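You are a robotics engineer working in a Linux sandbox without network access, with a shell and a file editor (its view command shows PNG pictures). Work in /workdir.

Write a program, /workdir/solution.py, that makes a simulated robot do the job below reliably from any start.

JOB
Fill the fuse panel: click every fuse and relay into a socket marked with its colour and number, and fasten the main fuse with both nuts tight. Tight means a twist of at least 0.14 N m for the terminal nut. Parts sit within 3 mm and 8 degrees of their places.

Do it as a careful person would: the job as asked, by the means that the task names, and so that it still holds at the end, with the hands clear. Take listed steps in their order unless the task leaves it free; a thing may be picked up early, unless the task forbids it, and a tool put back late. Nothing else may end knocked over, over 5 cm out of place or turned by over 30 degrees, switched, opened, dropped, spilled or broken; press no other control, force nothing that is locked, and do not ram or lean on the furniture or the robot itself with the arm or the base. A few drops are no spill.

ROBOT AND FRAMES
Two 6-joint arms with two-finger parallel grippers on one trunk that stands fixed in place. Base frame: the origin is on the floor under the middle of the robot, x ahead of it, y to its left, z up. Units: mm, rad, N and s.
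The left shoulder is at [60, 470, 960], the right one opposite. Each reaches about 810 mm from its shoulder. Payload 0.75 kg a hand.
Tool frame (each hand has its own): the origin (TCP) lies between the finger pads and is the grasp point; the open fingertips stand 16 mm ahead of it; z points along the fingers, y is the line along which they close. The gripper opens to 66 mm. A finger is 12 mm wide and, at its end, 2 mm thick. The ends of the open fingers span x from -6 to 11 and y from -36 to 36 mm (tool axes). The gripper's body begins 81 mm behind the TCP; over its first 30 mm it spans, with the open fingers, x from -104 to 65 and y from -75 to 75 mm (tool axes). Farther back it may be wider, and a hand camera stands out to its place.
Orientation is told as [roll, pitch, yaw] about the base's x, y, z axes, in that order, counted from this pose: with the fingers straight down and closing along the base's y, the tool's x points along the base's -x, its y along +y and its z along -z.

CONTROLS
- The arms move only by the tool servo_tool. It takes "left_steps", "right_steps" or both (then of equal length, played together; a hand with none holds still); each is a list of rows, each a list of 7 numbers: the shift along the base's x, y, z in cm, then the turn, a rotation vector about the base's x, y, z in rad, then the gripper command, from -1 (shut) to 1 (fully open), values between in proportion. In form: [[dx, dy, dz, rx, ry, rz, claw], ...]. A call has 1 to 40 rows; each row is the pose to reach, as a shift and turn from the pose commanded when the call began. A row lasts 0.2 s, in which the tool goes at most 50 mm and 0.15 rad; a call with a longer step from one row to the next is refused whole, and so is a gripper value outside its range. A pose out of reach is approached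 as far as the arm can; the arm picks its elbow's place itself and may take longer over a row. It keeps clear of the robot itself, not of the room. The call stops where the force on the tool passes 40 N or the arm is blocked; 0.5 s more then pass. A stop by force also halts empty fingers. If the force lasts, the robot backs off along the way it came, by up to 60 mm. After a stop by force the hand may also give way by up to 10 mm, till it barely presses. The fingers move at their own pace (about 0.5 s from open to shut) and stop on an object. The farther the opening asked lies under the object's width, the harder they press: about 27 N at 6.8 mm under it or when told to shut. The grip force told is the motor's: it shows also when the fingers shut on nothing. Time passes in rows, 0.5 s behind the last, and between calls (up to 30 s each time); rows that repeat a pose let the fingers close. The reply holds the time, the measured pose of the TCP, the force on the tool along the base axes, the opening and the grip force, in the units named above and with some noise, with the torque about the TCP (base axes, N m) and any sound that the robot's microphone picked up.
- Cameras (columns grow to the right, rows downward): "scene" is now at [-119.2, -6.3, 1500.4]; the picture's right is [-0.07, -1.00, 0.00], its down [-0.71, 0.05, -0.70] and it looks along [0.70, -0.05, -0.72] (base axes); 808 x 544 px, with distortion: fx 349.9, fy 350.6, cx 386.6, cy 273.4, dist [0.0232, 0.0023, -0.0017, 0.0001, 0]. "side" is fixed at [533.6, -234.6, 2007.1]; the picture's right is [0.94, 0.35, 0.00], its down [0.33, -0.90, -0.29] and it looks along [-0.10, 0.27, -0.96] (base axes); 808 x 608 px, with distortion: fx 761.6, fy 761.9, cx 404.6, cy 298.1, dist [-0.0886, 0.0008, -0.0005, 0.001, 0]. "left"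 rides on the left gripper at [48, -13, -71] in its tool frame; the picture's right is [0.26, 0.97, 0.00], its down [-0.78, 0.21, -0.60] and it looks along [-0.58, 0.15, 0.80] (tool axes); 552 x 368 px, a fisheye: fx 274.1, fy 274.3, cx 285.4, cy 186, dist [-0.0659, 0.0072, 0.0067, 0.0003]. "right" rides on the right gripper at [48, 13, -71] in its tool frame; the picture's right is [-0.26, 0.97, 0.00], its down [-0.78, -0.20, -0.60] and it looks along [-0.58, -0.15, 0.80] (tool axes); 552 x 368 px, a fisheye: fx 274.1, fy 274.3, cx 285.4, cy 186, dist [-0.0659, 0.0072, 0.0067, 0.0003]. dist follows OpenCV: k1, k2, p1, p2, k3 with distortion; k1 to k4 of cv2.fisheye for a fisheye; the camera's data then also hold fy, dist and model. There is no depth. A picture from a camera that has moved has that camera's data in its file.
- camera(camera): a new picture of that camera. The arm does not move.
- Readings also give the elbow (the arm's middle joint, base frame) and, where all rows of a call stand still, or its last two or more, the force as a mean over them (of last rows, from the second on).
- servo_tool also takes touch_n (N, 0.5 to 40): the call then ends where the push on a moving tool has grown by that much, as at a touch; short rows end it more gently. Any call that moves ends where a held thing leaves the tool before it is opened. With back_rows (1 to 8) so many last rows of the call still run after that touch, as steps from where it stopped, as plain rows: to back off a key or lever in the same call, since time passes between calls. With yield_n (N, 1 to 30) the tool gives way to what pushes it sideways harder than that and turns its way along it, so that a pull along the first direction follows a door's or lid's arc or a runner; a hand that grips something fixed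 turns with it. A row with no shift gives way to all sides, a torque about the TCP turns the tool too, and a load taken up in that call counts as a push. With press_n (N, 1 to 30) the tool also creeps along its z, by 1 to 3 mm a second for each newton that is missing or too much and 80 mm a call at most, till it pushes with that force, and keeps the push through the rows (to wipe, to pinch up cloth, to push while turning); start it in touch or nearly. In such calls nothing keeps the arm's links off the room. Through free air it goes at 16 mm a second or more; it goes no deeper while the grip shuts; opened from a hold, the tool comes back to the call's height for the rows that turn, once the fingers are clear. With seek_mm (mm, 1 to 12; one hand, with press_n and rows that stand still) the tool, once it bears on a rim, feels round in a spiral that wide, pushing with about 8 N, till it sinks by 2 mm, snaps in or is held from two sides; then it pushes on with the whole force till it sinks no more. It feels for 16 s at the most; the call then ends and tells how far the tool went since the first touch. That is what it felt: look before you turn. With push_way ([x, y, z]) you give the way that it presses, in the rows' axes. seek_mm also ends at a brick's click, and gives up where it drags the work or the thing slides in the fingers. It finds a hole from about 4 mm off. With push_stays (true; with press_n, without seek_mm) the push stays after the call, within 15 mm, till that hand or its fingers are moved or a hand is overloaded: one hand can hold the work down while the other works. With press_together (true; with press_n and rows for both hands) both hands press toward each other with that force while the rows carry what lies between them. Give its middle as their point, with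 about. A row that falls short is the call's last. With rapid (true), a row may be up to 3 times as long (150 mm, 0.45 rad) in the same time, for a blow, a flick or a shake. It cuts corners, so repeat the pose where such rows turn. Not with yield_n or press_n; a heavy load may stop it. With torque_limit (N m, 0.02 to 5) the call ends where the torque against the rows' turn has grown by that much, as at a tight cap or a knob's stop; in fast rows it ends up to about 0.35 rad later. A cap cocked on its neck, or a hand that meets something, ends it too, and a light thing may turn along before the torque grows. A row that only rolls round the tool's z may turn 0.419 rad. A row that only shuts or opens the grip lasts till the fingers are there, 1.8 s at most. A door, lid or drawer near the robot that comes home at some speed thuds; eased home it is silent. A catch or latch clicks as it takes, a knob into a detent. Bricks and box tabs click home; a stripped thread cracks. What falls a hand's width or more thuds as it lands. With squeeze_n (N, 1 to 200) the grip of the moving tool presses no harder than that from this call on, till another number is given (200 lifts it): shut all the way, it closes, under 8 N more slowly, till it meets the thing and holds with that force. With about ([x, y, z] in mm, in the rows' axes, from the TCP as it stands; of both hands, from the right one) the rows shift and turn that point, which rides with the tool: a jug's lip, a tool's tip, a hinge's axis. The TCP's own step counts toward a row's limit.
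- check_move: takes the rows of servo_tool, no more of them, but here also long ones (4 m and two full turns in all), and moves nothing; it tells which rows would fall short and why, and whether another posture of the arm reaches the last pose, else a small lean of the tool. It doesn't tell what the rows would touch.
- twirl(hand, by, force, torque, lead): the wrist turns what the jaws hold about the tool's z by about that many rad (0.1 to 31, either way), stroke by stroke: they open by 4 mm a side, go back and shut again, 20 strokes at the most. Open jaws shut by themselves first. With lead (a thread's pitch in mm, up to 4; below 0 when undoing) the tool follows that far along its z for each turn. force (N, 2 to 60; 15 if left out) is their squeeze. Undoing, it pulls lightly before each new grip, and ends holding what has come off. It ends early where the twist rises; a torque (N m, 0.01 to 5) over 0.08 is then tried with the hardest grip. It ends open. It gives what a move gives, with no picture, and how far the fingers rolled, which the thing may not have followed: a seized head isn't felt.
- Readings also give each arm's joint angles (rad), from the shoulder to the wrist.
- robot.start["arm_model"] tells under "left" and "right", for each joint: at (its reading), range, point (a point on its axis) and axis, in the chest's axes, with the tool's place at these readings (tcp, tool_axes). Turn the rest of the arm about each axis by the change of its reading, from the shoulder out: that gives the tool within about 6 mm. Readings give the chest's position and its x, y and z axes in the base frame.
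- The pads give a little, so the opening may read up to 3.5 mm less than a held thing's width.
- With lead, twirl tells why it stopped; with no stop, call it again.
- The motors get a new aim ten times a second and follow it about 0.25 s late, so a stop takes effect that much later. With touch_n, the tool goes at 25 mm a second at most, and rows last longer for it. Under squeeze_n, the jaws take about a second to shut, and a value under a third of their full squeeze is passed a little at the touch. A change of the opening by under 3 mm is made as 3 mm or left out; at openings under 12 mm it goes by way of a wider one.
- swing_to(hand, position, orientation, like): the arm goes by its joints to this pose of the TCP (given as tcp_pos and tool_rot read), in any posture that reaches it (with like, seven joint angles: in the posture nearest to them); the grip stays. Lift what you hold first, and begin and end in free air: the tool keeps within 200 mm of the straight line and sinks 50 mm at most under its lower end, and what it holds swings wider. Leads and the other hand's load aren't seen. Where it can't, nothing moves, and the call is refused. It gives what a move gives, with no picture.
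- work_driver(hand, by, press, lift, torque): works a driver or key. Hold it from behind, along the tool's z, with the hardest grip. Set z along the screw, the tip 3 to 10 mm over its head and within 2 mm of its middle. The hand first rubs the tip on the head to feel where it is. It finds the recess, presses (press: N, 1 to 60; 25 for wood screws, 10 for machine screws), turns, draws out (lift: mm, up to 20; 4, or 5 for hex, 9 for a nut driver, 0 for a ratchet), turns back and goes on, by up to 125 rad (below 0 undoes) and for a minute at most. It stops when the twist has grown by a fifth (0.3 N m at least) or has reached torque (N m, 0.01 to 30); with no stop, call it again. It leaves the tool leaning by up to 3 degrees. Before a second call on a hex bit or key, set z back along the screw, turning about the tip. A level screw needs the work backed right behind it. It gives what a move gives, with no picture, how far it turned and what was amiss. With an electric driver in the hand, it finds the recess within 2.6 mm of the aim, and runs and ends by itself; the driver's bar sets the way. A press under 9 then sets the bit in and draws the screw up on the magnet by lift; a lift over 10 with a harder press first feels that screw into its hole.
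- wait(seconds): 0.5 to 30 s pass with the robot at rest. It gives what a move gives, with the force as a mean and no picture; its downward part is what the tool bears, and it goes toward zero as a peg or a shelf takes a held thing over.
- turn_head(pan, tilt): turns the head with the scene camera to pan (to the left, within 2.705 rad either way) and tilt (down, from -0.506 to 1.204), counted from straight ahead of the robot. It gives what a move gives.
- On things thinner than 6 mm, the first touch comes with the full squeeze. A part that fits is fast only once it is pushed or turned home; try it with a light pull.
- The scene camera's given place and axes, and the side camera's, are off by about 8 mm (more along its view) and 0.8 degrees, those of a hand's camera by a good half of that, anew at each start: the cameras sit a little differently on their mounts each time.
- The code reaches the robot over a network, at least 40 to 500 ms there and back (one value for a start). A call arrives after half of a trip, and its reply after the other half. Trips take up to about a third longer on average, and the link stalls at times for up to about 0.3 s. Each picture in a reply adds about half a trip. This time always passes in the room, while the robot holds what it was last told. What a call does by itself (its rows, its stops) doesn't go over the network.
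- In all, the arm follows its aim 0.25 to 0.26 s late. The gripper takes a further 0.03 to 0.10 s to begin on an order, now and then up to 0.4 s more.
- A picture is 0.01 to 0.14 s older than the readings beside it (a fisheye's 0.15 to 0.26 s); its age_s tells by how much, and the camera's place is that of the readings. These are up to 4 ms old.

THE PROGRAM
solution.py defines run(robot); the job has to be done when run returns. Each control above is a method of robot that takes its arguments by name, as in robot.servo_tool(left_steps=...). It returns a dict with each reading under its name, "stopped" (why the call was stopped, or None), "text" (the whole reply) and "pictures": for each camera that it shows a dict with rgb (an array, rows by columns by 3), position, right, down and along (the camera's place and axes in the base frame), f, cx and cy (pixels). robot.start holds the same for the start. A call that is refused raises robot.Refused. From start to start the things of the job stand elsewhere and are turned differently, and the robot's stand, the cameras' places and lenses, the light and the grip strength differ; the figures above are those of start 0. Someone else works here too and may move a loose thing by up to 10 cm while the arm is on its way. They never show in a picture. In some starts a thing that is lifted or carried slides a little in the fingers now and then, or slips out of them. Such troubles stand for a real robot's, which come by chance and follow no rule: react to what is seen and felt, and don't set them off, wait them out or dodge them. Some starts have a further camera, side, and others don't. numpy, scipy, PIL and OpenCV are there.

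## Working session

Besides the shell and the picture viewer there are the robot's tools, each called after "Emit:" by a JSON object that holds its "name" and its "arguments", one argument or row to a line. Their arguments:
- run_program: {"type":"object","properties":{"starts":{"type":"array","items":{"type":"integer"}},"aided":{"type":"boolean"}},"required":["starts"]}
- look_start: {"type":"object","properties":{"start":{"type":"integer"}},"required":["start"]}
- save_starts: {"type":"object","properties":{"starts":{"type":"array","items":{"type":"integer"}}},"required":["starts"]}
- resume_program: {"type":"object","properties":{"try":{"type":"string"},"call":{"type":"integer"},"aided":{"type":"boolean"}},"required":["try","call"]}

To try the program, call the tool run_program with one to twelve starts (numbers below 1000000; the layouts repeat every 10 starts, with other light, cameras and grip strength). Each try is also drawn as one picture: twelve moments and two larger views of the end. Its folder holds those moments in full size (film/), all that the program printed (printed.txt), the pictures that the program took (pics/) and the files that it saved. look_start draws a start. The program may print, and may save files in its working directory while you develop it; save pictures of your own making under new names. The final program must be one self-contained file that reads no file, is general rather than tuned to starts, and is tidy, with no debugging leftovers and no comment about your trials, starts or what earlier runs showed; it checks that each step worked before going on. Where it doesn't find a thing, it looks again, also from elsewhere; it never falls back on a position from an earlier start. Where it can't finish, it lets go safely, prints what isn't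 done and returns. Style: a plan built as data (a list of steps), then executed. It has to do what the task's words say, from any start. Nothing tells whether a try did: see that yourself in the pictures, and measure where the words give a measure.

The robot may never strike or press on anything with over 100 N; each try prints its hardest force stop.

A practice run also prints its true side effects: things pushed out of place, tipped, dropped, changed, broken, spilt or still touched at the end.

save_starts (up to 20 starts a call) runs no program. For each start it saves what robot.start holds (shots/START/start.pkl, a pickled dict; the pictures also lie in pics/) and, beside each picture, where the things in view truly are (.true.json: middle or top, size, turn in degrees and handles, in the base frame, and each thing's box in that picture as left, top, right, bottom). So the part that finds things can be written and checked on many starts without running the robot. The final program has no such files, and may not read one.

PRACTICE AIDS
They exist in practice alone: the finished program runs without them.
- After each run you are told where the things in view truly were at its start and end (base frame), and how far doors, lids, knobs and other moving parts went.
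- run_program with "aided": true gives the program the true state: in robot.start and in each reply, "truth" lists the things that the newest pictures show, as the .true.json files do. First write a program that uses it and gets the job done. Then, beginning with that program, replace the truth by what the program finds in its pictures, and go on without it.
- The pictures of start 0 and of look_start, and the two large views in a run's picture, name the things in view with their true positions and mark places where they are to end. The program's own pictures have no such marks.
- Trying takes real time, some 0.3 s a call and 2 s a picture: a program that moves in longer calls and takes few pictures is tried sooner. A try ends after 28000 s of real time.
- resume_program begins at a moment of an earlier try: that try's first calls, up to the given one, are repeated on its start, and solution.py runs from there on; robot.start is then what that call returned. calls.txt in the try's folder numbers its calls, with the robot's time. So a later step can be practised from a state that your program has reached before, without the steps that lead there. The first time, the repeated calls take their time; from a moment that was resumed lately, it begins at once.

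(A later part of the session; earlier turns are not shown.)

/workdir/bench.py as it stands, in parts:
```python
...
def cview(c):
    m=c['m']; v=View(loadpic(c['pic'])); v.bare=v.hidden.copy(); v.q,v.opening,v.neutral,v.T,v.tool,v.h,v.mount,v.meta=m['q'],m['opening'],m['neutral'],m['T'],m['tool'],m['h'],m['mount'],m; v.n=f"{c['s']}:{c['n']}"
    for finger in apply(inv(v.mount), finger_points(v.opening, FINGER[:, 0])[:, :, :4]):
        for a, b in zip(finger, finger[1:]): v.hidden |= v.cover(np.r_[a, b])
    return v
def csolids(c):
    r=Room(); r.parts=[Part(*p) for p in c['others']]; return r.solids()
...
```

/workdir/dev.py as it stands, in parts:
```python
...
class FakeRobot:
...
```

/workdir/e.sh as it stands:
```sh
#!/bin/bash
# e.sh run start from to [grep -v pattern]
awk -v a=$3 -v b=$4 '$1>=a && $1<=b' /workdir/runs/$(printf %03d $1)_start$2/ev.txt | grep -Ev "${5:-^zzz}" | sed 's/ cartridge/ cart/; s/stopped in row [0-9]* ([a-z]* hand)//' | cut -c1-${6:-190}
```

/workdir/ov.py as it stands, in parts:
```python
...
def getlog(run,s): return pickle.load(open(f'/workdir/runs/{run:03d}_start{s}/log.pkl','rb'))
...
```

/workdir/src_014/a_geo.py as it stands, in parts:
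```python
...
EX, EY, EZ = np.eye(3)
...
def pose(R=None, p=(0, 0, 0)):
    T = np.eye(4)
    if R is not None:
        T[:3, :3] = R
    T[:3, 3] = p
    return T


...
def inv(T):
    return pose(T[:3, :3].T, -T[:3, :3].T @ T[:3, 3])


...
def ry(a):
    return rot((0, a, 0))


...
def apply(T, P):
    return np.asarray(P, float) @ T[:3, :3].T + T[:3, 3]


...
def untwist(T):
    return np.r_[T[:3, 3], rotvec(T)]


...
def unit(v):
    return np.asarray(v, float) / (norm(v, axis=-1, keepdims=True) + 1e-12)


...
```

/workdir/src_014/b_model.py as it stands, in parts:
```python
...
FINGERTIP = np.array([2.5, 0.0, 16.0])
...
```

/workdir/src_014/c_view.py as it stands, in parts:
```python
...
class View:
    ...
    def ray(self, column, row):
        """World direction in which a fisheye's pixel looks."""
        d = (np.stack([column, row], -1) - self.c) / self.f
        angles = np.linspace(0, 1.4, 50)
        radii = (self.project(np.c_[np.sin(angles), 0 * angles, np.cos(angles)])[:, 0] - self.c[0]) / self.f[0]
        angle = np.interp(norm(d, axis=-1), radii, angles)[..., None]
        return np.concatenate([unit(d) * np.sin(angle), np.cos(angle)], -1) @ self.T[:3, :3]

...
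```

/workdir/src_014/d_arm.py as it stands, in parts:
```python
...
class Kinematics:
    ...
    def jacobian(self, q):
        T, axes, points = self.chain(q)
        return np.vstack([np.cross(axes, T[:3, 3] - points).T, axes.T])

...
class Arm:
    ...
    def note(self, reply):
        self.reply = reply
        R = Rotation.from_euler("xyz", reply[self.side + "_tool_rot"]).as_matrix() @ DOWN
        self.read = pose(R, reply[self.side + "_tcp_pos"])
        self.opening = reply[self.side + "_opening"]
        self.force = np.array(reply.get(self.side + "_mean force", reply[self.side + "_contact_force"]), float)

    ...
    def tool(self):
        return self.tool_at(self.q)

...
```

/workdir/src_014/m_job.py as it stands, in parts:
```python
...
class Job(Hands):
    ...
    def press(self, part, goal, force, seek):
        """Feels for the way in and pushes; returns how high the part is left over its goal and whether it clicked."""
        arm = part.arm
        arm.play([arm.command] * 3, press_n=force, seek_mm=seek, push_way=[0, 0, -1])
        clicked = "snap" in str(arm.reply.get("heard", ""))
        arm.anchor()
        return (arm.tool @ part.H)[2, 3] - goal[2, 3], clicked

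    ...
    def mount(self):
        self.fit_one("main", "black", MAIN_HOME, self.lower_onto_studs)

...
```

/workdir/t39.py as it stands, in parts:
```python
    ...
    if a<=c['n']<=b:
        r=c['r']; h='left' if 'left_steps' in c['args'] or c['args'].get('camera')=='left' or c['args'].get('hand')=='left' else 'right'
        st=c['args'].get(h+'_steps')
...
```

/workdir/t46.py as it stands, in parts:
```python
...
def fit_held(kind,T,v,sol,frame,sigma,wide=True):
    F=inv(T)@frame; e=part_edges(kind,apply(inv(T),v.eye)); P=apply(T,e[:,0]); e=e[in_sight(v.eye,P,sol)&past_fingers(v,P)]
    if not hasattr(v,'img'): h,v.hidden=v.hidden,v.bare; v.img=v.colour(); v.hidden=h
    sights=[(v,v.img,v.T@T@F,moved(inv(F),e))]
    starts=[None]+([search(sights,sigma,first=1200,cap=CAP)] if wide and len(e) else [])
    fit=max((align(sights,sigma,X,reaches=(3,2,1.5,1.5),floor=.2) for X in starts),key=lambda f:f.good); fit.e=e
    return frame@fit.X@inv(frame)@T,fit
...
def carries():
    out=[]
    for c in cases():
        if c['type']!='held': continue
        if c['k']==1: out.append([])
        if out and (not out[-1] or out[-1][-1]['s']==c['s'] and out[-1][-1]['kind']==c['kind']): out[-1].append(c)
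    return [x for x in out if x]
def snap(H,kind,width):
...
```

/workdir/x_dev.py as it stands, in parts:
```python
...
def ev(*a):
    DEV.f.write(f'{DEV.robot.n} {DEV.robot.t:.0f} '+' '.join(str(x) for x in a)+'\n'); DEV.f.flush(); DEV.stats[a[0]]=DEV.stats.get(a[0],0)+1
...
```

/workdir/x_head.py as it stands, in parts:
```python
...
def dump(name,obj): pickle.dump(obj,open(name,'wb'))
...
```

View /workdir/v/o.png

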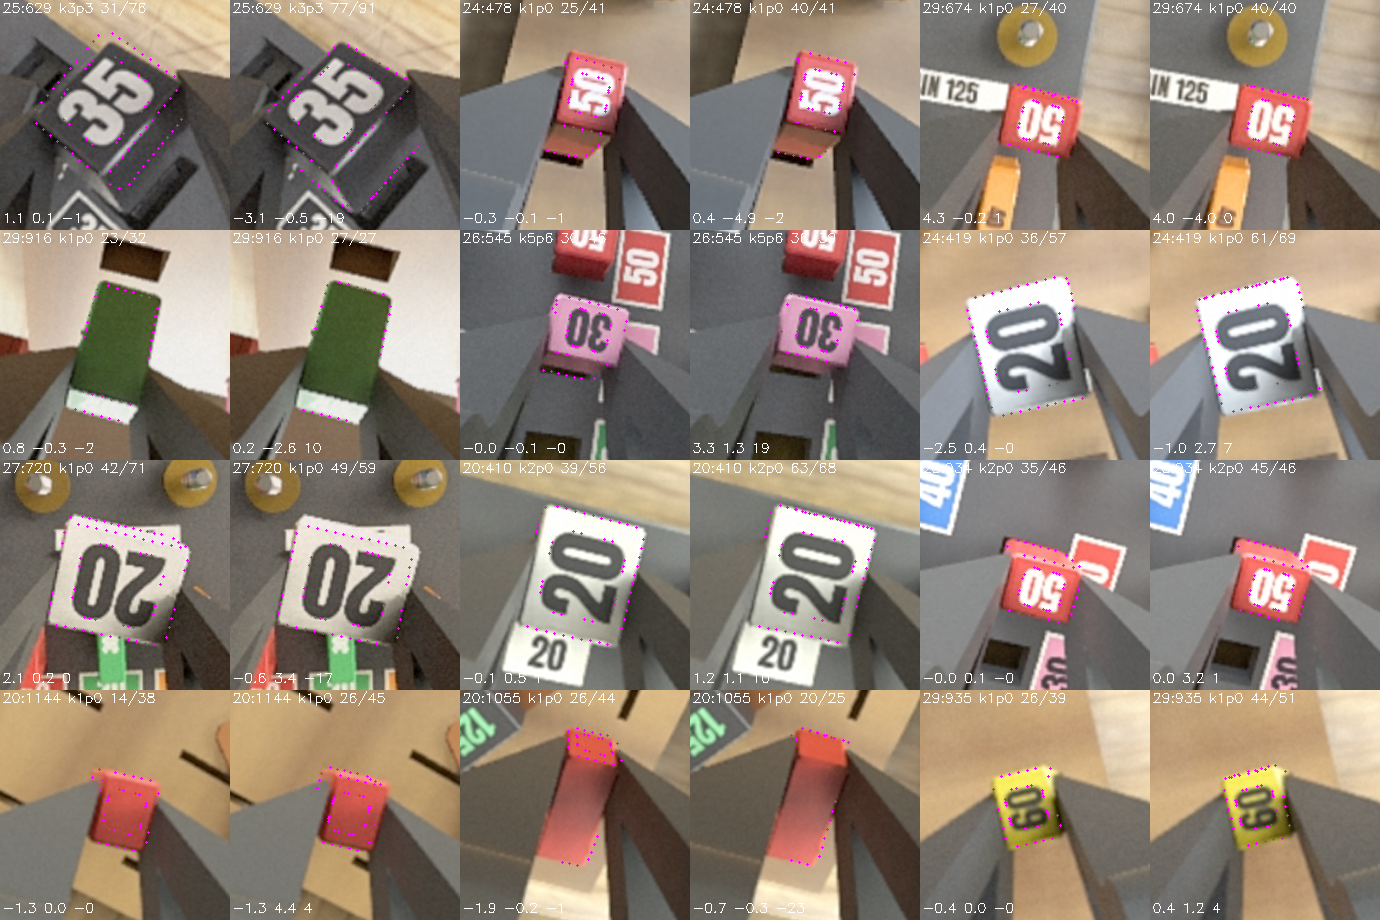

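```bash
cd /workdir && cat > t47.py <<'E'
from t46 import *
import re
def evs(run,s): return [l.split() for l in open(f'/workdir/runs/{run:03d}_start{s}/ev.txt') if l[0].isdigit()]
E={}
for car in carries():
    c=car[0]
    if c['kind'] not in sys.argv[1].split(','): continue
    H0=snap(inv(c['m']['tool'])@c['T'],c['kind'],c['width']); out=[]; key=(c['run'],c['s']); ev=E.setdefault(key,evs(*key))
    for c in [x for x in car if not x['pressed']][:3]:
        v=cview(c); sol=csolids(c); ray=FINGERTIP-v.mount[:3,3]; frame=v.tool@pose(ry(np.arctan2(ray[0],ray[2])),FINGERTIP)
        T,f=fit_held(c['kind'],v.tool@H0,v,sol,frame,(2,.2,3,.006,.02,.008)); d=untwist(inv(frame)@T@inv(v.tool@H0)@frame); out.append(f'{d[0]:4.1f} {d[2]:4.1f} {np.degrees(d[4]):4.1f} {f.good}/{f.seen}'); last=c
    nxt=[e for e in ev if int(e[0])>last['n'] and e[2] in('press','release','gauge')][:1]
    if nxt and nxt[0][2]=='press':
        e=nxt[0]; old=untwist(inv(frame)@last['m']['fits'][0][1]@inv(v.tool@H0)@frame)
        p=[e for e in ev if int(e[0])<car[0]['n'] and e[2]=='pick'][-1]
        print(c['s'],car[0]['n'],c['colour'][:3],p[5][0],p[8],'|',' | '.join(out),f'| used {old[2]:4.1f}',e[5],e[7],'=>',e[10],'C' if 'CLICK' in e else '')
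E
python t47.py blade
```

```text
1 129 ora l lean48h | -2.8  1.5  1.4 53/69 | -1.4  1.7 -3.3 61/69 | used  1.6 lean41l 0.3,0.3,13.0 => -0.7,-4.8,7.5 
1 173 red l lean45h | -1.8 -0.6  0.4 60/69 | -1.6 -0.4  0.3 53/69 | used -0.7 lean46l 0.6,0.4,13.3 => -0.5,-2.5,6.2 
1 191 yel l lean42h | -0.2 -0.0 -0.4 55/57 | -0.1 -0.3  0.1 33/57 | used  0.2 lean48l 1.2,0.4,13.5 => -0.9,-1.4,1.2 C
1 221 ora l lean45l | -0.8  1.0 -0.6 38/42 | -0.5  0.6 -1.0 41/42 | used  0.2 lean48h 0.0,-0.1,13.0 => -0.4,-1.4,6.0 
1 253 blu l lean39h |  0.1  1.4  0.6 50/60 |  0.5  2.8  1.9 52/60 | used  2.8 lean55l 1.0,1.1,13.3 => 1.3,0.7,13.5 
1 280 yel l lean48l | -0.6 -4.3  0.6 42/42 | -0.2 -4.6 -0.9 40/42 | used -2.6 lean44h -0.1,-0.4,11.0 => 1.8,-2.5,10.9 
2 134 ora l lean48h | -0.5 -0.3  1.5 53/68 | -0.3 -1.1 -1.5 54/68 | used -0.4 lean41l -0.8,0.5,13.8 => 1.3,-2.6,0.0 C
2 165 gre l lean45h | -1.5  0.3  0.9 54/66 | -1.4 -0.7 -3.2 52/66 | used -0.5 lean43l 1.2,-0.3,14.1 => 0.2,-1.7,0.9 C
2 195 red l lean45h |  0.7 -0.4 -1.5 50/67 |  0.6  0.9 -0.6 39/67 | used -0.3 lean47l 1.9,-2.5,15.2 => 0.8,-3.8,6.0 
2 213 yel l lean39l | -0.9 -1.0  0.1 33/48 | -0.6 -4.1  0.3 39/48 | used -1.0 lean52h -1.6,0.1,11.9 => -0.8,-2.0,0.7 C
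2 254 ora l lean45h |  0.4  3.0 -0.3 49/69 |  0.1  4.3 -1.4 52/69 | used  2.3 lean44l 1.4,-0.4,13.8 => -0.4,0.1,0.4 C
2 329 blu l lean39h |  2.6 -1.0  0.3 38/57 |  2.3 -0.2  0.3 34/57 | used  0.9 lean49l -0.1,-1.3,12.4 => 3.2,-7.6,6.4 
2 377 yel l lean39h | -0.4  0.8  0.1 45/56 | -0.6  1.9 -0.6 43/56 | used  0.9 lean47l -0.2,-0.1,13.2 => 1.3,-1.9,6.1 
4 119 ora l lean42h | -0.8 -2.6 -2.4 63/71 | -1.1 -2.3 -1.5 59/70 | used -2.1 lean48l -1.2,-0.8,12.7 => -0.1,-1.0,6.4 
4 153 gre l lean45h |  1.0 -1.3  0.3 59/67 |  1.2 -1.8 -1.2 63/67 | used -1.0 lean45l -1.6,1.6,11.1 => 0.7,0.5,-0.3 C
4 190 red l lean45h | -0.4 -2.4 -1.9 53/69 | -0.8 -0.3 -0.5 61/67 | used  0.4 lean46l 0.2,-0.2,12.8 => -0.0,-0.1,-0.1 C
4 240 yel l lean45h | -0.1 -1.7 -1.1 65/69 | -0.4 -1.4 -1.3 20/21 | used -1.0 lean44l 0.8,0.6,12.6 => 0.7,-0.3,7.1 
4 258 ora l lean42l |  0.4  0.9 -0.4 42/50 |  0.3  0.5 -0.3 49/50 | used  0.7 lean51h 1.1,-0.7,14.3 => 2.7,-0.5,1.5 C
4 274 blu l lean39h | -0.9 -2.2 -0.0 48/58 | -0.1  2.9  1.7 47/58 | used  2.1 lean60l -0.6,-0.9,12.9 => -1.6,-0.8,11.2 
4 310 yel l lean39h |  1.7 -1.2  0.1 47/56 |  2.6  3.3  2.0 40/56 | used -0.5 lean50l -0.4,-0.7,12.6 => 0.6,-0.0,5.0 
20 120 ora l lean42h | -2.1 -2.3 -2.9 53/69 | -2.5 -2.7 -2.3 60/69 | used -1.3 lean51l -0.5,0.1,13.6 => -0.5,-3.3,5.2 
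20 153 gre l lean45h | -0.7  0.7 -1.8 59/69 | -1.0  0.5 -1.7 59/69 | used  0.8 lean47l -0.7,-0.6,13.9 => -0.9,-1.4,1.0 C
20 172 yel l lean45l | -1.7 -0.7 -0.5 39/42 | -1.5  0.7 -1.0 38/42 | used -0.3 lean52h -1.1,-2.4,14.8 => -1.3,-5.3,9.5 
20 204 ora l lean45h | -2.1 -0.9 -2.5 60/71 | -2.3 -0.0 -1.3 50/68 | used -0.1 lean60l -1.8,-0.9,13.2 => -1.1,-3.1,8.9 
20 251 blu l lean39h | -1.6  0.3  0.1 51/56 | -0.5  1.2  0.3 38/56 | used  1.1 lean53l 0.8,-0.1,13.0 => -0.1,-1.5,1.1 C
20 290 yel l lean39h | -0.5 -0.4 -0.5 53/56 | -0.6  0.1 -1.2 44/56 | used  1.7 lean60l -1.6,-1.3,13.9 => -0.4,-3.5,7.3 
20 331 gre l lean42l | -1.7 -0.6  0.2 38/41 | -1.5 -0.5 -1.3 39/41 | used -0.8 lean50h 0.2,0.5,12.8 => 0.2,-1.9,6.7 
24 123 ora l lean42h |  0.9 -0.5 -2.7 66/69 |  0.7 -0.1 -1.2 61/69 | used  0.2 lean49l 0.5,-1.2,14.3 => 1.9,-3.7,6.4 
24 155 gre l lean45h |  0.9 -1.1 -1.7 65/69 |  0.7 -0.8 -0.5 64/69 | used -0.4 lean47l 0.6,-1.4,15.3 => 2.4,-3.9,5.9 
24 187 red l lean45h |  0.5  2.1  4.7 56/67 |  3.4  2.7 -0.7 56/67 | used  1.4 lean47l 1.9,-1.2,15.6 => 1.8,-1.7,0.7 C
24 245 yel l lean45h |  1.1 -0.8 -1.6 64/69 |  0.8  0.4 -0.7 62/68 | used  0.1 lean48l 0.7,-1.1,13.9 => 2.3,-3.7,6.0 
24 277 ora l lean45l | -0.1 -2.7 -0.4 33/42 |  0.2 -1.0 -0.5 41/42 | used -1.2 lean47h -0.3,-0.1,12.8 => -0.7,-2.5,1.6 C
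24 307 blu l lean39h |  0.1  0.7  5.1 52/56 |  0.6  0.4 -0.4 52/56 | used  0.3 lean52l 1.3,-0.6,14.1 => 1.7,-1.2,0.4 C
24 337 yel l lean39h |  0.9 -0.0 -0.6 52/56 |  0.9 -0.3 -0.7 40/56 | used  0.4 lean51l -1.4,-0.5,12.7 => 1.7,-1.7,0.2 C
24 367 gre l lean39h |  1.0 -0.9 -0.1 50/56 |  1.0 -0.3 -0.3 47/56 | used  0.1 lean53l 0.3,-0.9,12.1 => 0.9,-1.6,0.2 C
25 234 ora l lean45h |  2.2 -2.8 -1.5 63/69 |  2.0 -1.1 -0.7 54/69 | used -1.5 lean48l -0.6,-1.0,13.9 => 1.8,-1.1,1.4 C
25 265 gre l lean45h |  2.7 -2.4 -1.9 52/66 |  2.5 -0.5 -0.2 47/63 | used -0.5 lean46l 0.6,-0.7,13.2 => 2.3,-1.5,0.2 C
25 296 red l lean45h |  1.3 -1.1  1.6 60/67 |  1.3 -0.9 -1.9 51/67 | used -0.4 lean45l -0.3,-0.1,13.2 => 2.1,-0.5,0.3 C
25 327 yel l lean42l |  0.7 -0.7 -0.6 42/42 |  1.1 -2.3 -0.8 41/42 | used -1.0 lean52h -0.7,-0.7,12.8 => -0.1,-1.1,1.8 C
25 358 ora l lean45h |  1.7 -1.5 -1.6 61/69 |  1.6  1.2  0.5 50/58 | used -0.4 lean45l -0.6,-0.7,12.9 => 2.2,-1.7,6.4 
25 396 ora l lean45h |  1.9 -1.0 -2.1 61/67 |  1.8  1.2  0.4 48/57 | used -0.2 lean45l 0.1,-0.8,13.5 => 2.4,-1.1,5.3 
25 429 blu l lean39h |  2.1 -2.0  0.4 47/56 |  2.9  2.6  2.2 45/56 | used -0.8 lean52l -1.0,-1.0,13.6 => 2.4,-1.2,5.1 
25 463 yel l lean39h |  2.4 -1.0  0.4 44/54 |  2.2 -0.8 -0.0 39/54 | used  0.4 lean55l 0.9,-1.2,12.9 => 2.4,-2.3,4.4 
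25 495 gre l lean39h |  0.6 -1.9 -0.3 49/56 |  1.2  2.7  1.8 46/56 | used  0.0 lean52l 0.1,-0.4,12.9 => 2.1,0.1,4.7 
26 134 ora l lean48h |  1.9 -2.8 -2.0 52/67 |  1.5 -1.4  0.0 59/63 | used -0.9 lean43l -0.4,-0.0,12.8 => 1.8,-1.6,-0.3 C
26 165 gre l lean45h |  0.7  0.2  4.0 56/67 |  1.1 -0.9 -0.1 62/67 | used -0.9 lean45l -1.4,-1.4,12.3 => -0.3,-3.9,12.2 
26 204 red l lean45h |  2.6 -2.2 -2.0 44/67 |  2.2 -1.0 -0.1 61/67 | used -0.5 lean46l -1.2,0.8,12.6 => 1.9,-3.2,-0.4 C
26 220 yel l lean42l |  0.3 -1.8  0.0 36/39 |  0.4 -2.4 -1.0 41/48 | used -1.6 lean51h -0.5,0.5,13.3 => 1.1,0.0,3.1 C
26 250 ora l lean45h |  0.7 -2.2 -2.0 56/67 |  0.4 -0.9 -0.0 53/64 | used -0.9 lean45l 0.6,-0.2,12.5 => 1.1,-1.3,3.9 
26 269 blu l lean39l |  1.1 -0.5  0.2 47/49 |  1.4 -1.4 -1.2 42/49 | used -1.0 lean50h -1.0,-0.4,12.6 => 1.2,-0.8,1.9 C
26 300 yel l lean39h |  0.8 -1.6  0.1 48/54 |  0.8 -0.5  0.7 47/52 | used -0.4 lean52l 0.3,0.0,13.6 => 1.9,-1.3,-0.4 C
26 331 gre l lean39h |  0.9 -1.4  0.6 45/54 |  1.9  3.3  2.8 37/54 | used -0.6 lean53l -0.9,-0.6,12.7 => 1.9,-0.9,-0.8 C
27 194 ora l lean45h |  0.2 -2.0 -2.7 54/67 | -0.2 -2.3 -1.2 64/67 | used -1.4 lean46l -0.9,0.8,12.6 => 1.7,-0.7,-0.1 C
27 225 gre l lean45h |  1.3 -2.3 -2.6 53/67 |  1.1 -0.8 -1.5 61/67 | used -0.4 lean48l -1.2,-0.6,12.1 => 1.8,-0.8,-0.4 C
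27 255 red l lean45h | -0.1  1.6  6.4 57/69 |  0.5  0.2 -1.4 60/69 | used  1.7 lean47l -0.7,-0.4,13.3 => 1.5,-0.5,3.2 
27 273 yel l lean42l |  0.3 -1.1 -0.9 31/31 |  0.8 -1.6  0.1 41/42 | used  2.0 lean33h 1.9,-1.6,15.6 => 2.0,-2.0,14.7 
27 549 ora l lean45l |  1.0  1.9  0.2 33/40 |  1.4  1.3 -1.4 38/40 | used -0.6 lean47h 0.5,-0.1,13.1 => 1.6,-2.4,3.0 C
27 565 blu l lean39h |  0.2 -0.7  2.7 46/54 |  0.7 -1.5 -1.5 46/54 | used  0.1 lean52l -0.8,-0.2,12.0 => 1.9,-1.1,-0.4 C
27 581 yel l lean39h |  0.5  2.1  0.1 48/56 |  0.2  0.4  1.0 50/56 | used  0.0 lean53l -1.6,-0.1,11.8 => 2.0,-2.1,-0.6 C
27 612 gre l lean39h |  0.5 -1.6 -0.0 53/56 |  0.5 -1.2 -0.8 50/56 | used -0.3 lean53l 2.1,0.3,13.4 => 2.2,-0.7,5.0 
28 133 ora l lean48h |  2.3 -0.5 -1.9 43/67 |  1.9 -0.9 -1.3 41/61 | used -0.5 lean43l 0.2,0.5,12.8 => -1.3,-1.1,4.2 
28 165 gre l lean45h |  0.6 -1.5 -1.7 58/71 |  0.4  0.2  0.8 53/71 | used -0.3 lean46l -1.6,-0.1,13.3 => -0.5,-2.5,4.7 
28 206 red l lean45h | -0.1  1.0 -1.9 63/71 | -0.3  0.8 -0.3 54/68 | used  1.0 lean47l 0.5,-0.2,14.0 => 0.1,-4.4,6.9 
28 224 yel l lean42l | -1.3 -0.4  0.7 45/48 | -1.2 -1.1 -1.4 43/48 | used -0.8 lean50h -0.4,0.0,11.6 => 0.4,1.2,4.1 
28 256 ora l lean45h | -0.8  0.7 -1.6 60/71 | -0.9  2.3  0.5 50/67 | used  0.9 lean46l -1.9,-0.9,12.3 => -0.9,0.7,4.8 
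28 275 blu l lean36h | -0.2 -2.7 -0.5 52/56 |  0.5  0.5  2.0 41/56 | used -2.1 lean55l -2.7,-0.2,12.5 => -0.2,-2.0,0.5 C
28 305 yel l lean45l | -1.3 -0.2  1.7 33/33 | -1.0  1.0 -0.1 42/42 | used  0.3 lean45h -0.3,0.9,11.8 => -0.7,-1.0,6.1 
28 340 gre l lean45l | -0.2 -0.8  0.0 39/39 |  0.2 -0.4 -1.2 39/42 | used -0.6 lean47h 0.3,-0.5,12.0 => 0.2,-2.0,5.5 
29 133 ora l lean48h |  1.0 -1.2 -1.4 60/69 |  0.6 -0.2 -0.4 56/63 | used -0.0 lean44l -1.1,-0.1,13.6 => 1.7,-2.4,5.4 
29 152 gre l lean42h |  0.5 -1.7  0.2 61/67 |  0.8 -2.4 -1.1 50/63 | used -1.0 lean50l 0.5,0.4,13.2 => 1.9,-4.2,4.3 
29 184 red l lean45h |  0.3 -0.7 -1.9 47/69 |  0.1 -0.1 -0.4 55/66 | used  0.5 lean48l 0.8,-0.4,14.0 => 1.4,-1.4,4.2 
29 216 yel l lean42l |  0.1 -2.5  0.0 33/48 |  0.4 -3.7 -0.8 40/48 | used -1.6 lean51h 2.1,-1.0,14.9 => 1.7,-1.6,5.9 
29 258 ora l lean45l |  0.3 -2.1 -0.2 48/48 |  0.6 -3.1 -0.9 44/48 | used -1.4 lean47h -0.1,0.4,12.7 => 1.6,-0.7,1.1 C
29 288 blu l lean39h |  0.7 -1.9 -2.4 57/69 |  0.6 -0.2 -0.3 55/69 | used -0.8 lean52l 1.9,-1.4,14.1 => 2.0,-2.0,11.7 
29 326 yel l lean39h |  1.2 -2.0 -2.9 66/69 |  1.1 -0.4 -0.7 62/68 | used -0.4 lean53l -0.4,0.2,13.4 => 1.7,-0.2,-0.4 C
29 343 gre l lean39h | -0.6 -3.0  0.1 62/69 | -0.2 -1.1 -0.1 60/69 | used -1.9 lean53l -1.3,-0.2,12.4 => 1.8,-0.9,-0.3 C
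```

```bash
cd /workdir && ./e.sh 14 26 828 1260 "^zzz" 165 | grep -v "HEARD" | awk '!/stroke z/ || (++c%4==1)' | head -90
```

```text
828 2415 STEP put the main fuse on its studs
828 2415 pick black main left 25 139,85,-24 lean27h az165 sl14 -> 5,-73,3 lean27h az180 last
831 2426 track black main 106/134 0.2,-0.4,0.1 0.1,0.0,0.2 
833 2428 track black main 89/105 0.0,-0.1,0.6 0.0,-0.1,0.2 
835 2432 TROUBLE the fingers do not get down to the black main
835 2432 BACKOFF op 42.9
837 2436 pick black main left 25 139,85,-23 lean27h az166 sl17 -> 5,-73,3 lean27h az180 last
839 2438 track black main 102/127 0.0,0.2,-0.2 0.1,0.1,-0.2 
841 2440 track black main 88/105 -0.2,-0.2,0.0 -0.1,0.1,0.1 
844 2446 grip op 22.7 F 32.6 139.9,83.7,-21.2
846 2448 gauge black main 50/56 49/55 n2 1.9,0.1,0.0 0.6,-0.1,0.1 op 22.7 
849 2453 gauge black main 54/62 55/60 n2 0.2,0.0,0.1 -0.0,-0.2,-0.1 op 22.7 panel 128/128 0.5,0.2,0.1
852 2475 press black main lean29h az176 0.8,-0.3,15.5 -0.1,-0.0,-0.0 => 1.8,-0.3,-0.1 -0.8,-1.5,-0.6  F 7,-9,7 
853 2475 gauge black main 35/59 31/56 n2 -0.1,-0.0,0.0 -0.1,-0.0,0.3 op 22.7 panel 102/102 0.1,-0.1,-0.3
853 2475 release black main 5.3,-72.9,2.5 0.7,-1.7,-90.9 F -2.6,3.3,-1.0
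855 2480 STEP fasten nut 1
855 2480 pick brass nut right 20 136,-187,-1 lean42h az-121 sl35 -> 5,-48,13 lean42h az-105 last
858 2491 track brass nut 51/64 -1.4,4.9,-0.3 0.0,0.1,-0.4 
860 2494 track brass nut 52/65 0.0,-0.1,-0.2 0.0,-0.0,-0.0 
862 2498 grip op 18.6 F 33.0 135.3,-182.8,-2.6
864 2500 gauge brass nut 32/40 36/40 n2 -1.6,-0.1,-2.4 -0.1,0.1,-0.2 op 18.6 
867 2505 gauge brass nut 35/44 36/42 n2 -0.1,-0.0,0.2 -0.1,-0.0,-0.1 op 18.6 panel 196/196 -0.4,0.2,0.2
870 2516 press brass nut lean43h az-106 0.5,0.6,10.9 -0.1,-1.1,1.0 => 4.2,5.0,0.3 1.4,-1.5,0.1  F -2,-2,-0 sank
871 2516 gauge brass nut 35/44 38/45 n2 -0.2,0.1,0.6 -0.3,0.0,-0.5 op 18.6 panel 188/188 -0.1,-0.0,-0.3
873 2531 press brass nut lean46h az-107 4.7,7.8,0.3 1.2,-2.3,0.4 => 7.9,11.7,-13.4 3.0,-3.7,0.7  F 4,4,-0 sank
874 2531 gauge brass nut 36/39 36/40 n2 -0.2,-0.1,1.0 -0.2,0.1,-0.4 op 18.6 panel 156/156 -0.0,-0.2,-0.0
874 2531 LIFTOFF brass nut
876 2534 gauge brass nut 39/45 39/44 n2 -0.6,-0.3,1.4 0.6,1.7,1.1 op 18.6 panel 176/176 0.4,0.3,-0.1
879 2538 gauge brass nut 32/45 38/45 n2 0.0,-0.0,-0.3 0.2,-0.0,0.3 op 18.6 panel 201/201 0.4,0.5,0.5
882 2558 press brass nut lean43h az-106 -0.8,0.0,5.0 0.1,-0.3,0.8 => 5.9,4.9,-3.3 2.6,-1.1,0.2  F -3,-3,0 sank
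883 2558 gauge brass nut 37/42 37/42 n2 0.2,0.1,-0.1 0.0,0.1,0.1 op 18.6 panel 181/181 -1.0,-0.4,-0.4
885 2568 press brass nut lean45h az-106 6.0,8.1,-2.5 2.9,-1.1,0.4 => 10.1,11.8,-15.7 4.5,-2.6,0.6  F -4,-5,0 sank
886 2568 gauge brass nut 36/40 39/40 n2 0.4,-0.0,-0.5 -0.1,0.0,-0.1 op 18.6 panel 151/151 0.1,0.0,0.0
886 2568 LIFTOFF brass nut
888 2571 gauge brass nut 35/44 38/45 n2 -0.3,-0.2,0.7 0.9,1.3,1.7 op 18.6 panel 172/172 0.3,0.2,-0.3
891 2575 gauge brass nut 35/44 33/40 n2 -0.0,-0.1,-0.1 0.2,-0.0,0.4 op 18.6 panel 195/195 -1.6,-0.6,0.0
894 2593 press brass nut lean41h az-105 0.0,-0.7,7.4 -0.1,-0.4,0.7 => 1.1,-0.3,-4.2 2.8,0.3,0.6  F 6,7,2 sank
895 2593 gauge brass nut 39/43 43/45 n2 0.5,0.2,-0.8 0.0,0.2,0.2 op 18.6 panel 172/172 1.0,0.6,-0.0
895 2593 release brass nut 5.1,-46.5,9.1 2.8,0.9,-14.4 F 3.2,4.2,-2.4
895 2593 stroke z9.7 43/45 tw-0.40 op 18.6 5.9,-46.1,21.3 F 3,4,-2
897 2597 strokes left lean23l az-0 13 31
917 2644 stroke z12.1 53/76 tw0.10 op 18.6 7.1,-47.1,16.8 F -10,6,0
935 2682 stroke z11.4 47/76 tw0.12 op 18.6 6.7,-47.2,16.7 F -8,5,0
953 2722 stroke z10.8 51/76 tw0.06 op 18.6 6.9,-47.5,16.3 F -10,7,-0
971 2761 stroke z10.1 52/76 tw0.02 op 18.6 6.8,-47.3,14.7 F -11,7,0
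989 2800 stroke z9.3 52/76 tw0.05 op 18.9 7.2,-47.5,14.5 F -12,7,0
1007 2840 stroke z8.9 54/74 tw0.23 op 18.7 7.3,-47.7,14.1 F -8,4,0
1025 2878 stroke z8.1 60/73 tw0.09 op 18.6 7.5,-47.4,12.4 F -9,5,1
1043 2917 stroke z7.3 54/76 tw0.20 op 18.6 8.1,-46.5,12.0 F -9,6,-0
1061 2956 stroke z7.0 53/69 tw0.27 op 18.9 8.6,-45.6,11.8 F -10,5,-1
1063 2959 STEP fasten nut 2
1063 2959 pick brass nut right 20 144,-247,-2 lean33h az-172 sl39 -> 5,-98,13 lean33h az-105 last
1066 2970 track brass nut 52/57 -1.2,4.9,-0.0 0.0,0.0,0.2 
1068 2972 track brass nut 49/58 -0.3,0.1,0.6 -0.0,0.1,0.1 
1071 2978 grip op 18.9 F 32.8 143.9,-242.5,-2.1
1073 2980 gauge brass nut 33/39 30/40 n2 -1.9,-0.3,0.9 -0.2,0.2,1.1 op 18.9 
1076 2984 gauge brass nut 34/38 34/39 n2 0.2,0.1,-0.7 -0.1,-0.1,-0.2 op 18.9 panel 198/198 -1.1,1.3,0.0
1079 3006 press brass nut lean35h az-149 -1.7,0.3,7.8 0.0,0.4,0.1 => 4.2,5.8,4.0 2.0,-1.0,-1.2  F -8,-11,8 
1081 3026 press brass nut lean37h az-148 4.2,5.8,4.0 2.0,-1.0,-1.2 => 5.6,4.6,-1.9 3.1,-2.8,-0.6  F -3,-4,2 sank
1082 3026 gauge brass nut 28/38 31/37 n2 0.9,0.1,-0.5 -0.1,-0.1,-0.0 op 18.9 panel 180/180 0.2,-0.2,0.0
1082 3026 LIFTOFF brass nut
1084 3029 gauge brass nut 33/40 32/39 n2 0.4,0.1,-0.8 -0.4,-0.8,0.8 op 18.9 panel 188/189 0.5,0.0,-0.4
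1088 3043 gauge brass nut 35/41 38/41 n2 0.0,0.0,-0.1 0.1,-0.0,0.1 op 18.9 panel 150/150 -1.4,-0.1,-0.2
1091 3065 press brass nut lean36h az-104 0.8,1.0,10.1 0.4,-0.1,0.4 => 3.8,5.8,4.7 2.3,-1.1,1.0  F -8,-7,8 
1093 3084 press brass nut lean38h az-102 3.8,5.8,4.7 2.3,-1.1,1.0 => 5.3,4.9,4.0 4.0,-2.4,3.7  F -8,-8,8 
1093 3084 LIFTOFF brass nut
1095 3086 gauge brass nut 33/40 35/40 n2 0.6,0.1,-1.4 0.0,-1.0,0.9 op 18.9 panel 142/142 -0.1,-0.1,-0.7
1098 3090 gauge brass nut 26/41 31/41 n2 0.0,-0.0,0.1 -0.0,0.0,-0.0 op 18.9 panel 148/148 -1.4,-0.1,-0.1
1101 3100 press brass nut lean37h az-104 0.0,0.3,8.9 0.1,0.3,0.1 => 0.3,-2.9,-0.3 2.3,-0.4,-0.5  F 1,2,-1 sank
1102 3100 gauge brass nut 34/42 37/42 n2 0.0,-0.1,1.3 -0.1,-0.1,-0.3 op 18.7 panel 138/138 -0.3,-0.3,-0.4
1102 3100 release brass nut 5.3,-97.6,11.6 -0.6,-3.3,164.8 F 2.1,1.7,-0.3
1104 3104 strokes left lean27l az-0 11 31
1114 3131 TROUBLE the fingers closed to 22 mm on the nut
1114 3131 BACKOFF op 22.1
1117 3136 FAILED fasten nut 2 the fingers closed to 22 mm on the nut
1117 3136 STEP fasten nut 2
1117 3136 strokes left lean27l az-0 11 31
1123 3145 stroke z13.0 53/78 tw0.15 op 18.6 6.6,-99.2,24.0 F -14,9,-0
1141 3182 stroke z12.1 56/80 tw0.17 op 18.6 5.4,-99.1,18.6 F -13,8,0
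1159 3217 stroke z11.4 56/80 tw0.16 op 18.4 4.6,-100.0,17.3 F -12,7,0
1177 3253 stroke z10.2 53/80 tw0.10 op 18.7 2.4,-100.5,16.7 F -15,10,-0
1195 3289 stroke z9.8 49/77 tw0.02 op 18.4 1.8,-100.6,15.6 F -13,8,-0
1213 3326 stroke z8.8 54/77 tw0.01 op 18.9 1.6,-100.9,14.7 F -15,10,1
1221 3350 TROUBLE the fingers closed to 22 mm on the nut
1221 3350 BACKOFF op 22.1
1224 3356 FAILED fasten nut 2 the fingers closed to 22 mm on the nut
1224 3356 STEP fasten nut 2
1224 3356 strokes left lean27l az-0 11 31
1234 3378 stroke z8.4 54/78 tw0.00 op 18.6 1.5,-101.4,14.5 F -14,9,0
1247 3410 TROUBLE the fingers closed to 22 mm on the nut
```

```bash
cd /workdir && cat > t48.py <<'E'
from ov import *
import re
rows=[]
for run,s in [(13,1),(13,2),(13,4),(14,20),(14,25),(14,26),(14,27),(14,28),(14,29)]:
    L=getlog(run,s)['log']; A={h:Arm(FakeRobot(s%10),h) for h in('left','right')}; byn={c['n']:i for i,c in enumerate(L)}
    ev=[l.split() for l in open(f'/workdir/runs/{run:03d}_start{s}/ev.txt') if l[0].isdigit()]
    for k,e in enumerate(ev):
        if e[2]!='press' or [x for x in ev[:k] if x[2] in('gauge','press')][-1][2]=='press': continue
        i=byn[int(e[0])]-1; c=L[i]; h='left' if 'left_steps' in c['args'] else 'right'; a=A[h]; a.note(L[i-1]['r'] if h+'_tcp_pos' in L[i-1]['r'] else L[i-2]['r']); T0,q0=a.read,a.q; F0=a.force; a.note(c['r']); T1,q1=a.read,a.q
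        tip=apply(T0,FINGERTIP)-(0,0,20); J=a.kin.jacobian(q0); Jv=J[:3]+np.cross(J[3:].T,tip-T0[:3,3]).T
        p0,p1=[np.array(e[j].split(','),float) for j in(6,9)]; rad=unit((tip-a.kin.shoulder)*(1,1,0)); tan=np.cross(EZ,rad)
        rows.append(dict(s=s,n=int(e[0]),kind=e[4],h=h,desc=e[5],p0=p0,p1=p1,Jv=Jv,rad=rad,tan=tan,dq=q1-q0,F=a.force,txt=c['r']['stopped'],t=c['r']['t']-L[i-1]['r'].get('t',0)))
pickle.dump(rows,open('v/press.pkl','wb'))
Cq=np.array([.002,.002,.004,.01,.01,.01])
import collections
G=collections.defaultdict(list)
for r in rows:
    C=r['Jv']@np.diag(Cq)@r['Jv'].T/1000; d=r['p1']-r['p0']; sank=r['p1'][2]<(r['p0'][2]-4.5)
    G[r['kind'],r['h'],r['desc'][-1],sank].append([d@r['rad'],d@r['tan'],d[2],*(10*C[:,2]@np.c_[r['rad'],r['tan'],EZ]),*(r['F']@np.c_[r['rad'],r['tan'],EZ])])
for k in sorted(G): print(k,len(G[k]),'drift rad,tan,z',np.mean(G[k],0)[:3].round(1),'sd',np.std(G[k],0)[:2].round(1),'C*10N',np.mean(G[k],0)[3:6].round(1),'F',np.mean(G[k],0)[6:].round(0))
print(collections.Counter(re.sub(r'[-\d.]+','#',r['txt'] or '')[:260] for r in rows).most_common(6))
E
python t48.py
```

```text
Traceback (most recent call last):
  File "/workdir/t48.py", line 11, in <module>
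    p0,p1=[np.array(e[j].split(','),float) for j in(6,9)]; rad=unit((tip-a.kin.shoulder)*(1,1,0)); tan=np.cross(EZ,rad)
           ~~~~~~~~^^^^^^^^^^^^^^^^^^^^^^^
ValueError: could not convert string to float: 'az90'
```

```bash
cd /workdir && sed -i 's/for j in(6,9)/for j in(7,10)/' t48.py && python t48.py
```

```text
('blade', 'left', 'h', np.False_) 4 drift rad,tan,z [ 1.9 -0.7 -0.9] sd [1.  0.5] C*10N [6.  0.1 8.4] F [-1. -0. 10.]
('blade', 'left', 'h', np.True_) 32 drift rad,tan,z [  1.6   0.1 -15.6] sd [1.3 1. ] C*10N [ 5.9 -0.2  9.2] F [-2. -0. 10.]
('blade', 'left', 'l', np.False_) 5 drift rad,tan,z [ 0.9 -0.6 -1.7] sd [1.2 0.4] C*10N [ 5.5 -0.2  9.9] F [-3. -0. 10.]
('blade', 'left', 'l', np.True_) 54 drift rad,tan,z [  1.9  -0.2 -10.1] sd [1.5 1.5] C*10N [ 6.1 -0.  10.7] F [-3. -1. 10.]
('cartridge', 'left', 'h', np.False_) 27 drift rad,tan,z [ 5.2 -1.  -2.7] sd [1.6 0.8] C*10N [ 6.8  0.1 10.4] F [-1. -0. 10.]
('cartridge', 'left', 'h', np.True_) 23 drift rad,tan,z [  4.1  -0.  -11.2] sd [2.4 1.9] C*10N [ 6.5 -0.1  9.7] F [-4. -0. 10.]
('cartridge', 'left', 'l', np.False_) 3 drift rad,tan,z [ 2.2 -0.8 -0.5] sd [2.2 1. ] C*10N [ 6.7 -0.2 13.7] F [-0. -0. 10.]
('cartridge', 'left', 'l', np.True_) 5 drift rad,tan,z [  1.3  -0.2 -12.4] sd [0.6 0.4] C*10N [ 6.4 -0.3 12.1] F [-3. -0. 10.]
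('main', 'left', 'h', np.True_) 2 drift rad,tan,z [  0.8   0.6 -15.8] sd [0.  0.1] C*10N [ 6.7 -0.2 12.1] F [0. 0. 9.]
('nut', 'right', 'h', np.False_) 2 drift rad,tan,z [ 8.1 -0.6 -2.8] sd [0.1 0.5] C*10N [ 8.2 -0.1 16.5] F [ 2. -0.  7.]
('nut', 'right', 'h', np.True_) 9 drift rad,tan,z [  2.9  -1.3 -10.1] sd [3.7 1.3] C*10N [ 8.1 -0.8 18. ] F [ 1. -0.  7.]
('relay', 'left', 'h', np.False_) 1 drift rad,tan,z [ 0.6 -0.1 -4.2] sd [0. 0.] C*10N [ 7.3  0.1 14.2] F [-1. -0.  9.]
('relay', 'left', 'h', np.True_) 29 drift rad,tan,z [  2.8  -0.  -10.3] sd [2.3 1.3] C*10N [ 6.6 -0.2 11.8] F [-2. -0. 10.]
('relay', 'left', 'l', np.False_) 13 drift rad,tan,z [-0.7 -1.6 -2.7] sd [1.2 1.2] C*10N [ 5.7 -0.4 11. ] F [-2.  1. 10.]
('relay', 'left', 'l', np.True_) 2 drift rad,tan,z [ 1.8  0.4 -6.5] sd [0.8 0.5] C*10N [ 5.3 -0.4 11.1] F [-3.  1. 10.]
('relay', 'right', 'h', np.True_) 2 drift rad,tan,z [  0.    1.5 -17. ] sd [1.8 0.6] C*10N [ 8.1 -0.3 19.3] F [-0. -0. 10.]
[('', 124), ('stopped in row # (left hand): it sank and bears again, or is held from two sides; the commanded pose is now the measured one', 80), ('stopped in row # (right hand): it sank and bears again, or is held from two sides; the commanded pose is now the measured one', 9)]
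```

```bash
cd /workdir; ls; wc -l src/*.py; cat mk.sh; cat k.py
```

```text
bench.pkl
bench.py
cal.pkl
cal.py
cam.py
col.pkl
dev.py
e.sh
e10.py
e11.py
e12.py
e2.py
e3.py
e5.py
e6.py
e8.py
e9.py
ed.py
exp_head.py
fake.py
fing.pkl
fing.py
fit.py
fr.py
fr2.py
geo.py
k.py
kin.py
mk.sh
mos.py
mos2.py
mos3.py
ov.py
p1.py
pan.pkl
pan.py
pan2.py
pics
runs
sh.py
shots
sight.pkl
sm.py
solution.py
src
src_014
start0
t1.py
t10.py
t11.py
t12.py
t13.py
t14.py
t15.py
t16.py
t17.py
t18.py
t19.py
t2.py
t20.py
t21.py
t22.py
t23.py
t24.py
t25.py
t26.py
t27.py
t28.py
t29.py
t3.py
t30.py
t31.py
t32.py
t33.py
t34.py
t35.py
t36.py
t37.py
t38.py
t39.py
t4.py
t40.py
t41.py
t42.py
t43.py
t44.py
t45.py
t46.py
t47.py
t48.py
t5.py
t6.py
t7.py
t8.py
t9.py
v
x_dev.py
x_head.py
x_lib.py
   123 src/a_geo.py
    91 src/b_model.py
   188 src/c_view.py
   255 src/d_arm.py
    74 src/e_panel.py
   132 src/f_room.py
   310 src/g_plan.py
   282 src/h_look.py
    52 src/i_move.py
   208 src/k_job.py
   195 src/l_hands.py
   164 src/m_job.py
  2074 total
#!/bin/bash
# usage: mk.sh files... -> solution.py
cat "$@" | grep -v '^from \(geo\|kin\|base\) import' > /workdir/solution.py
T_MAX=3600
```

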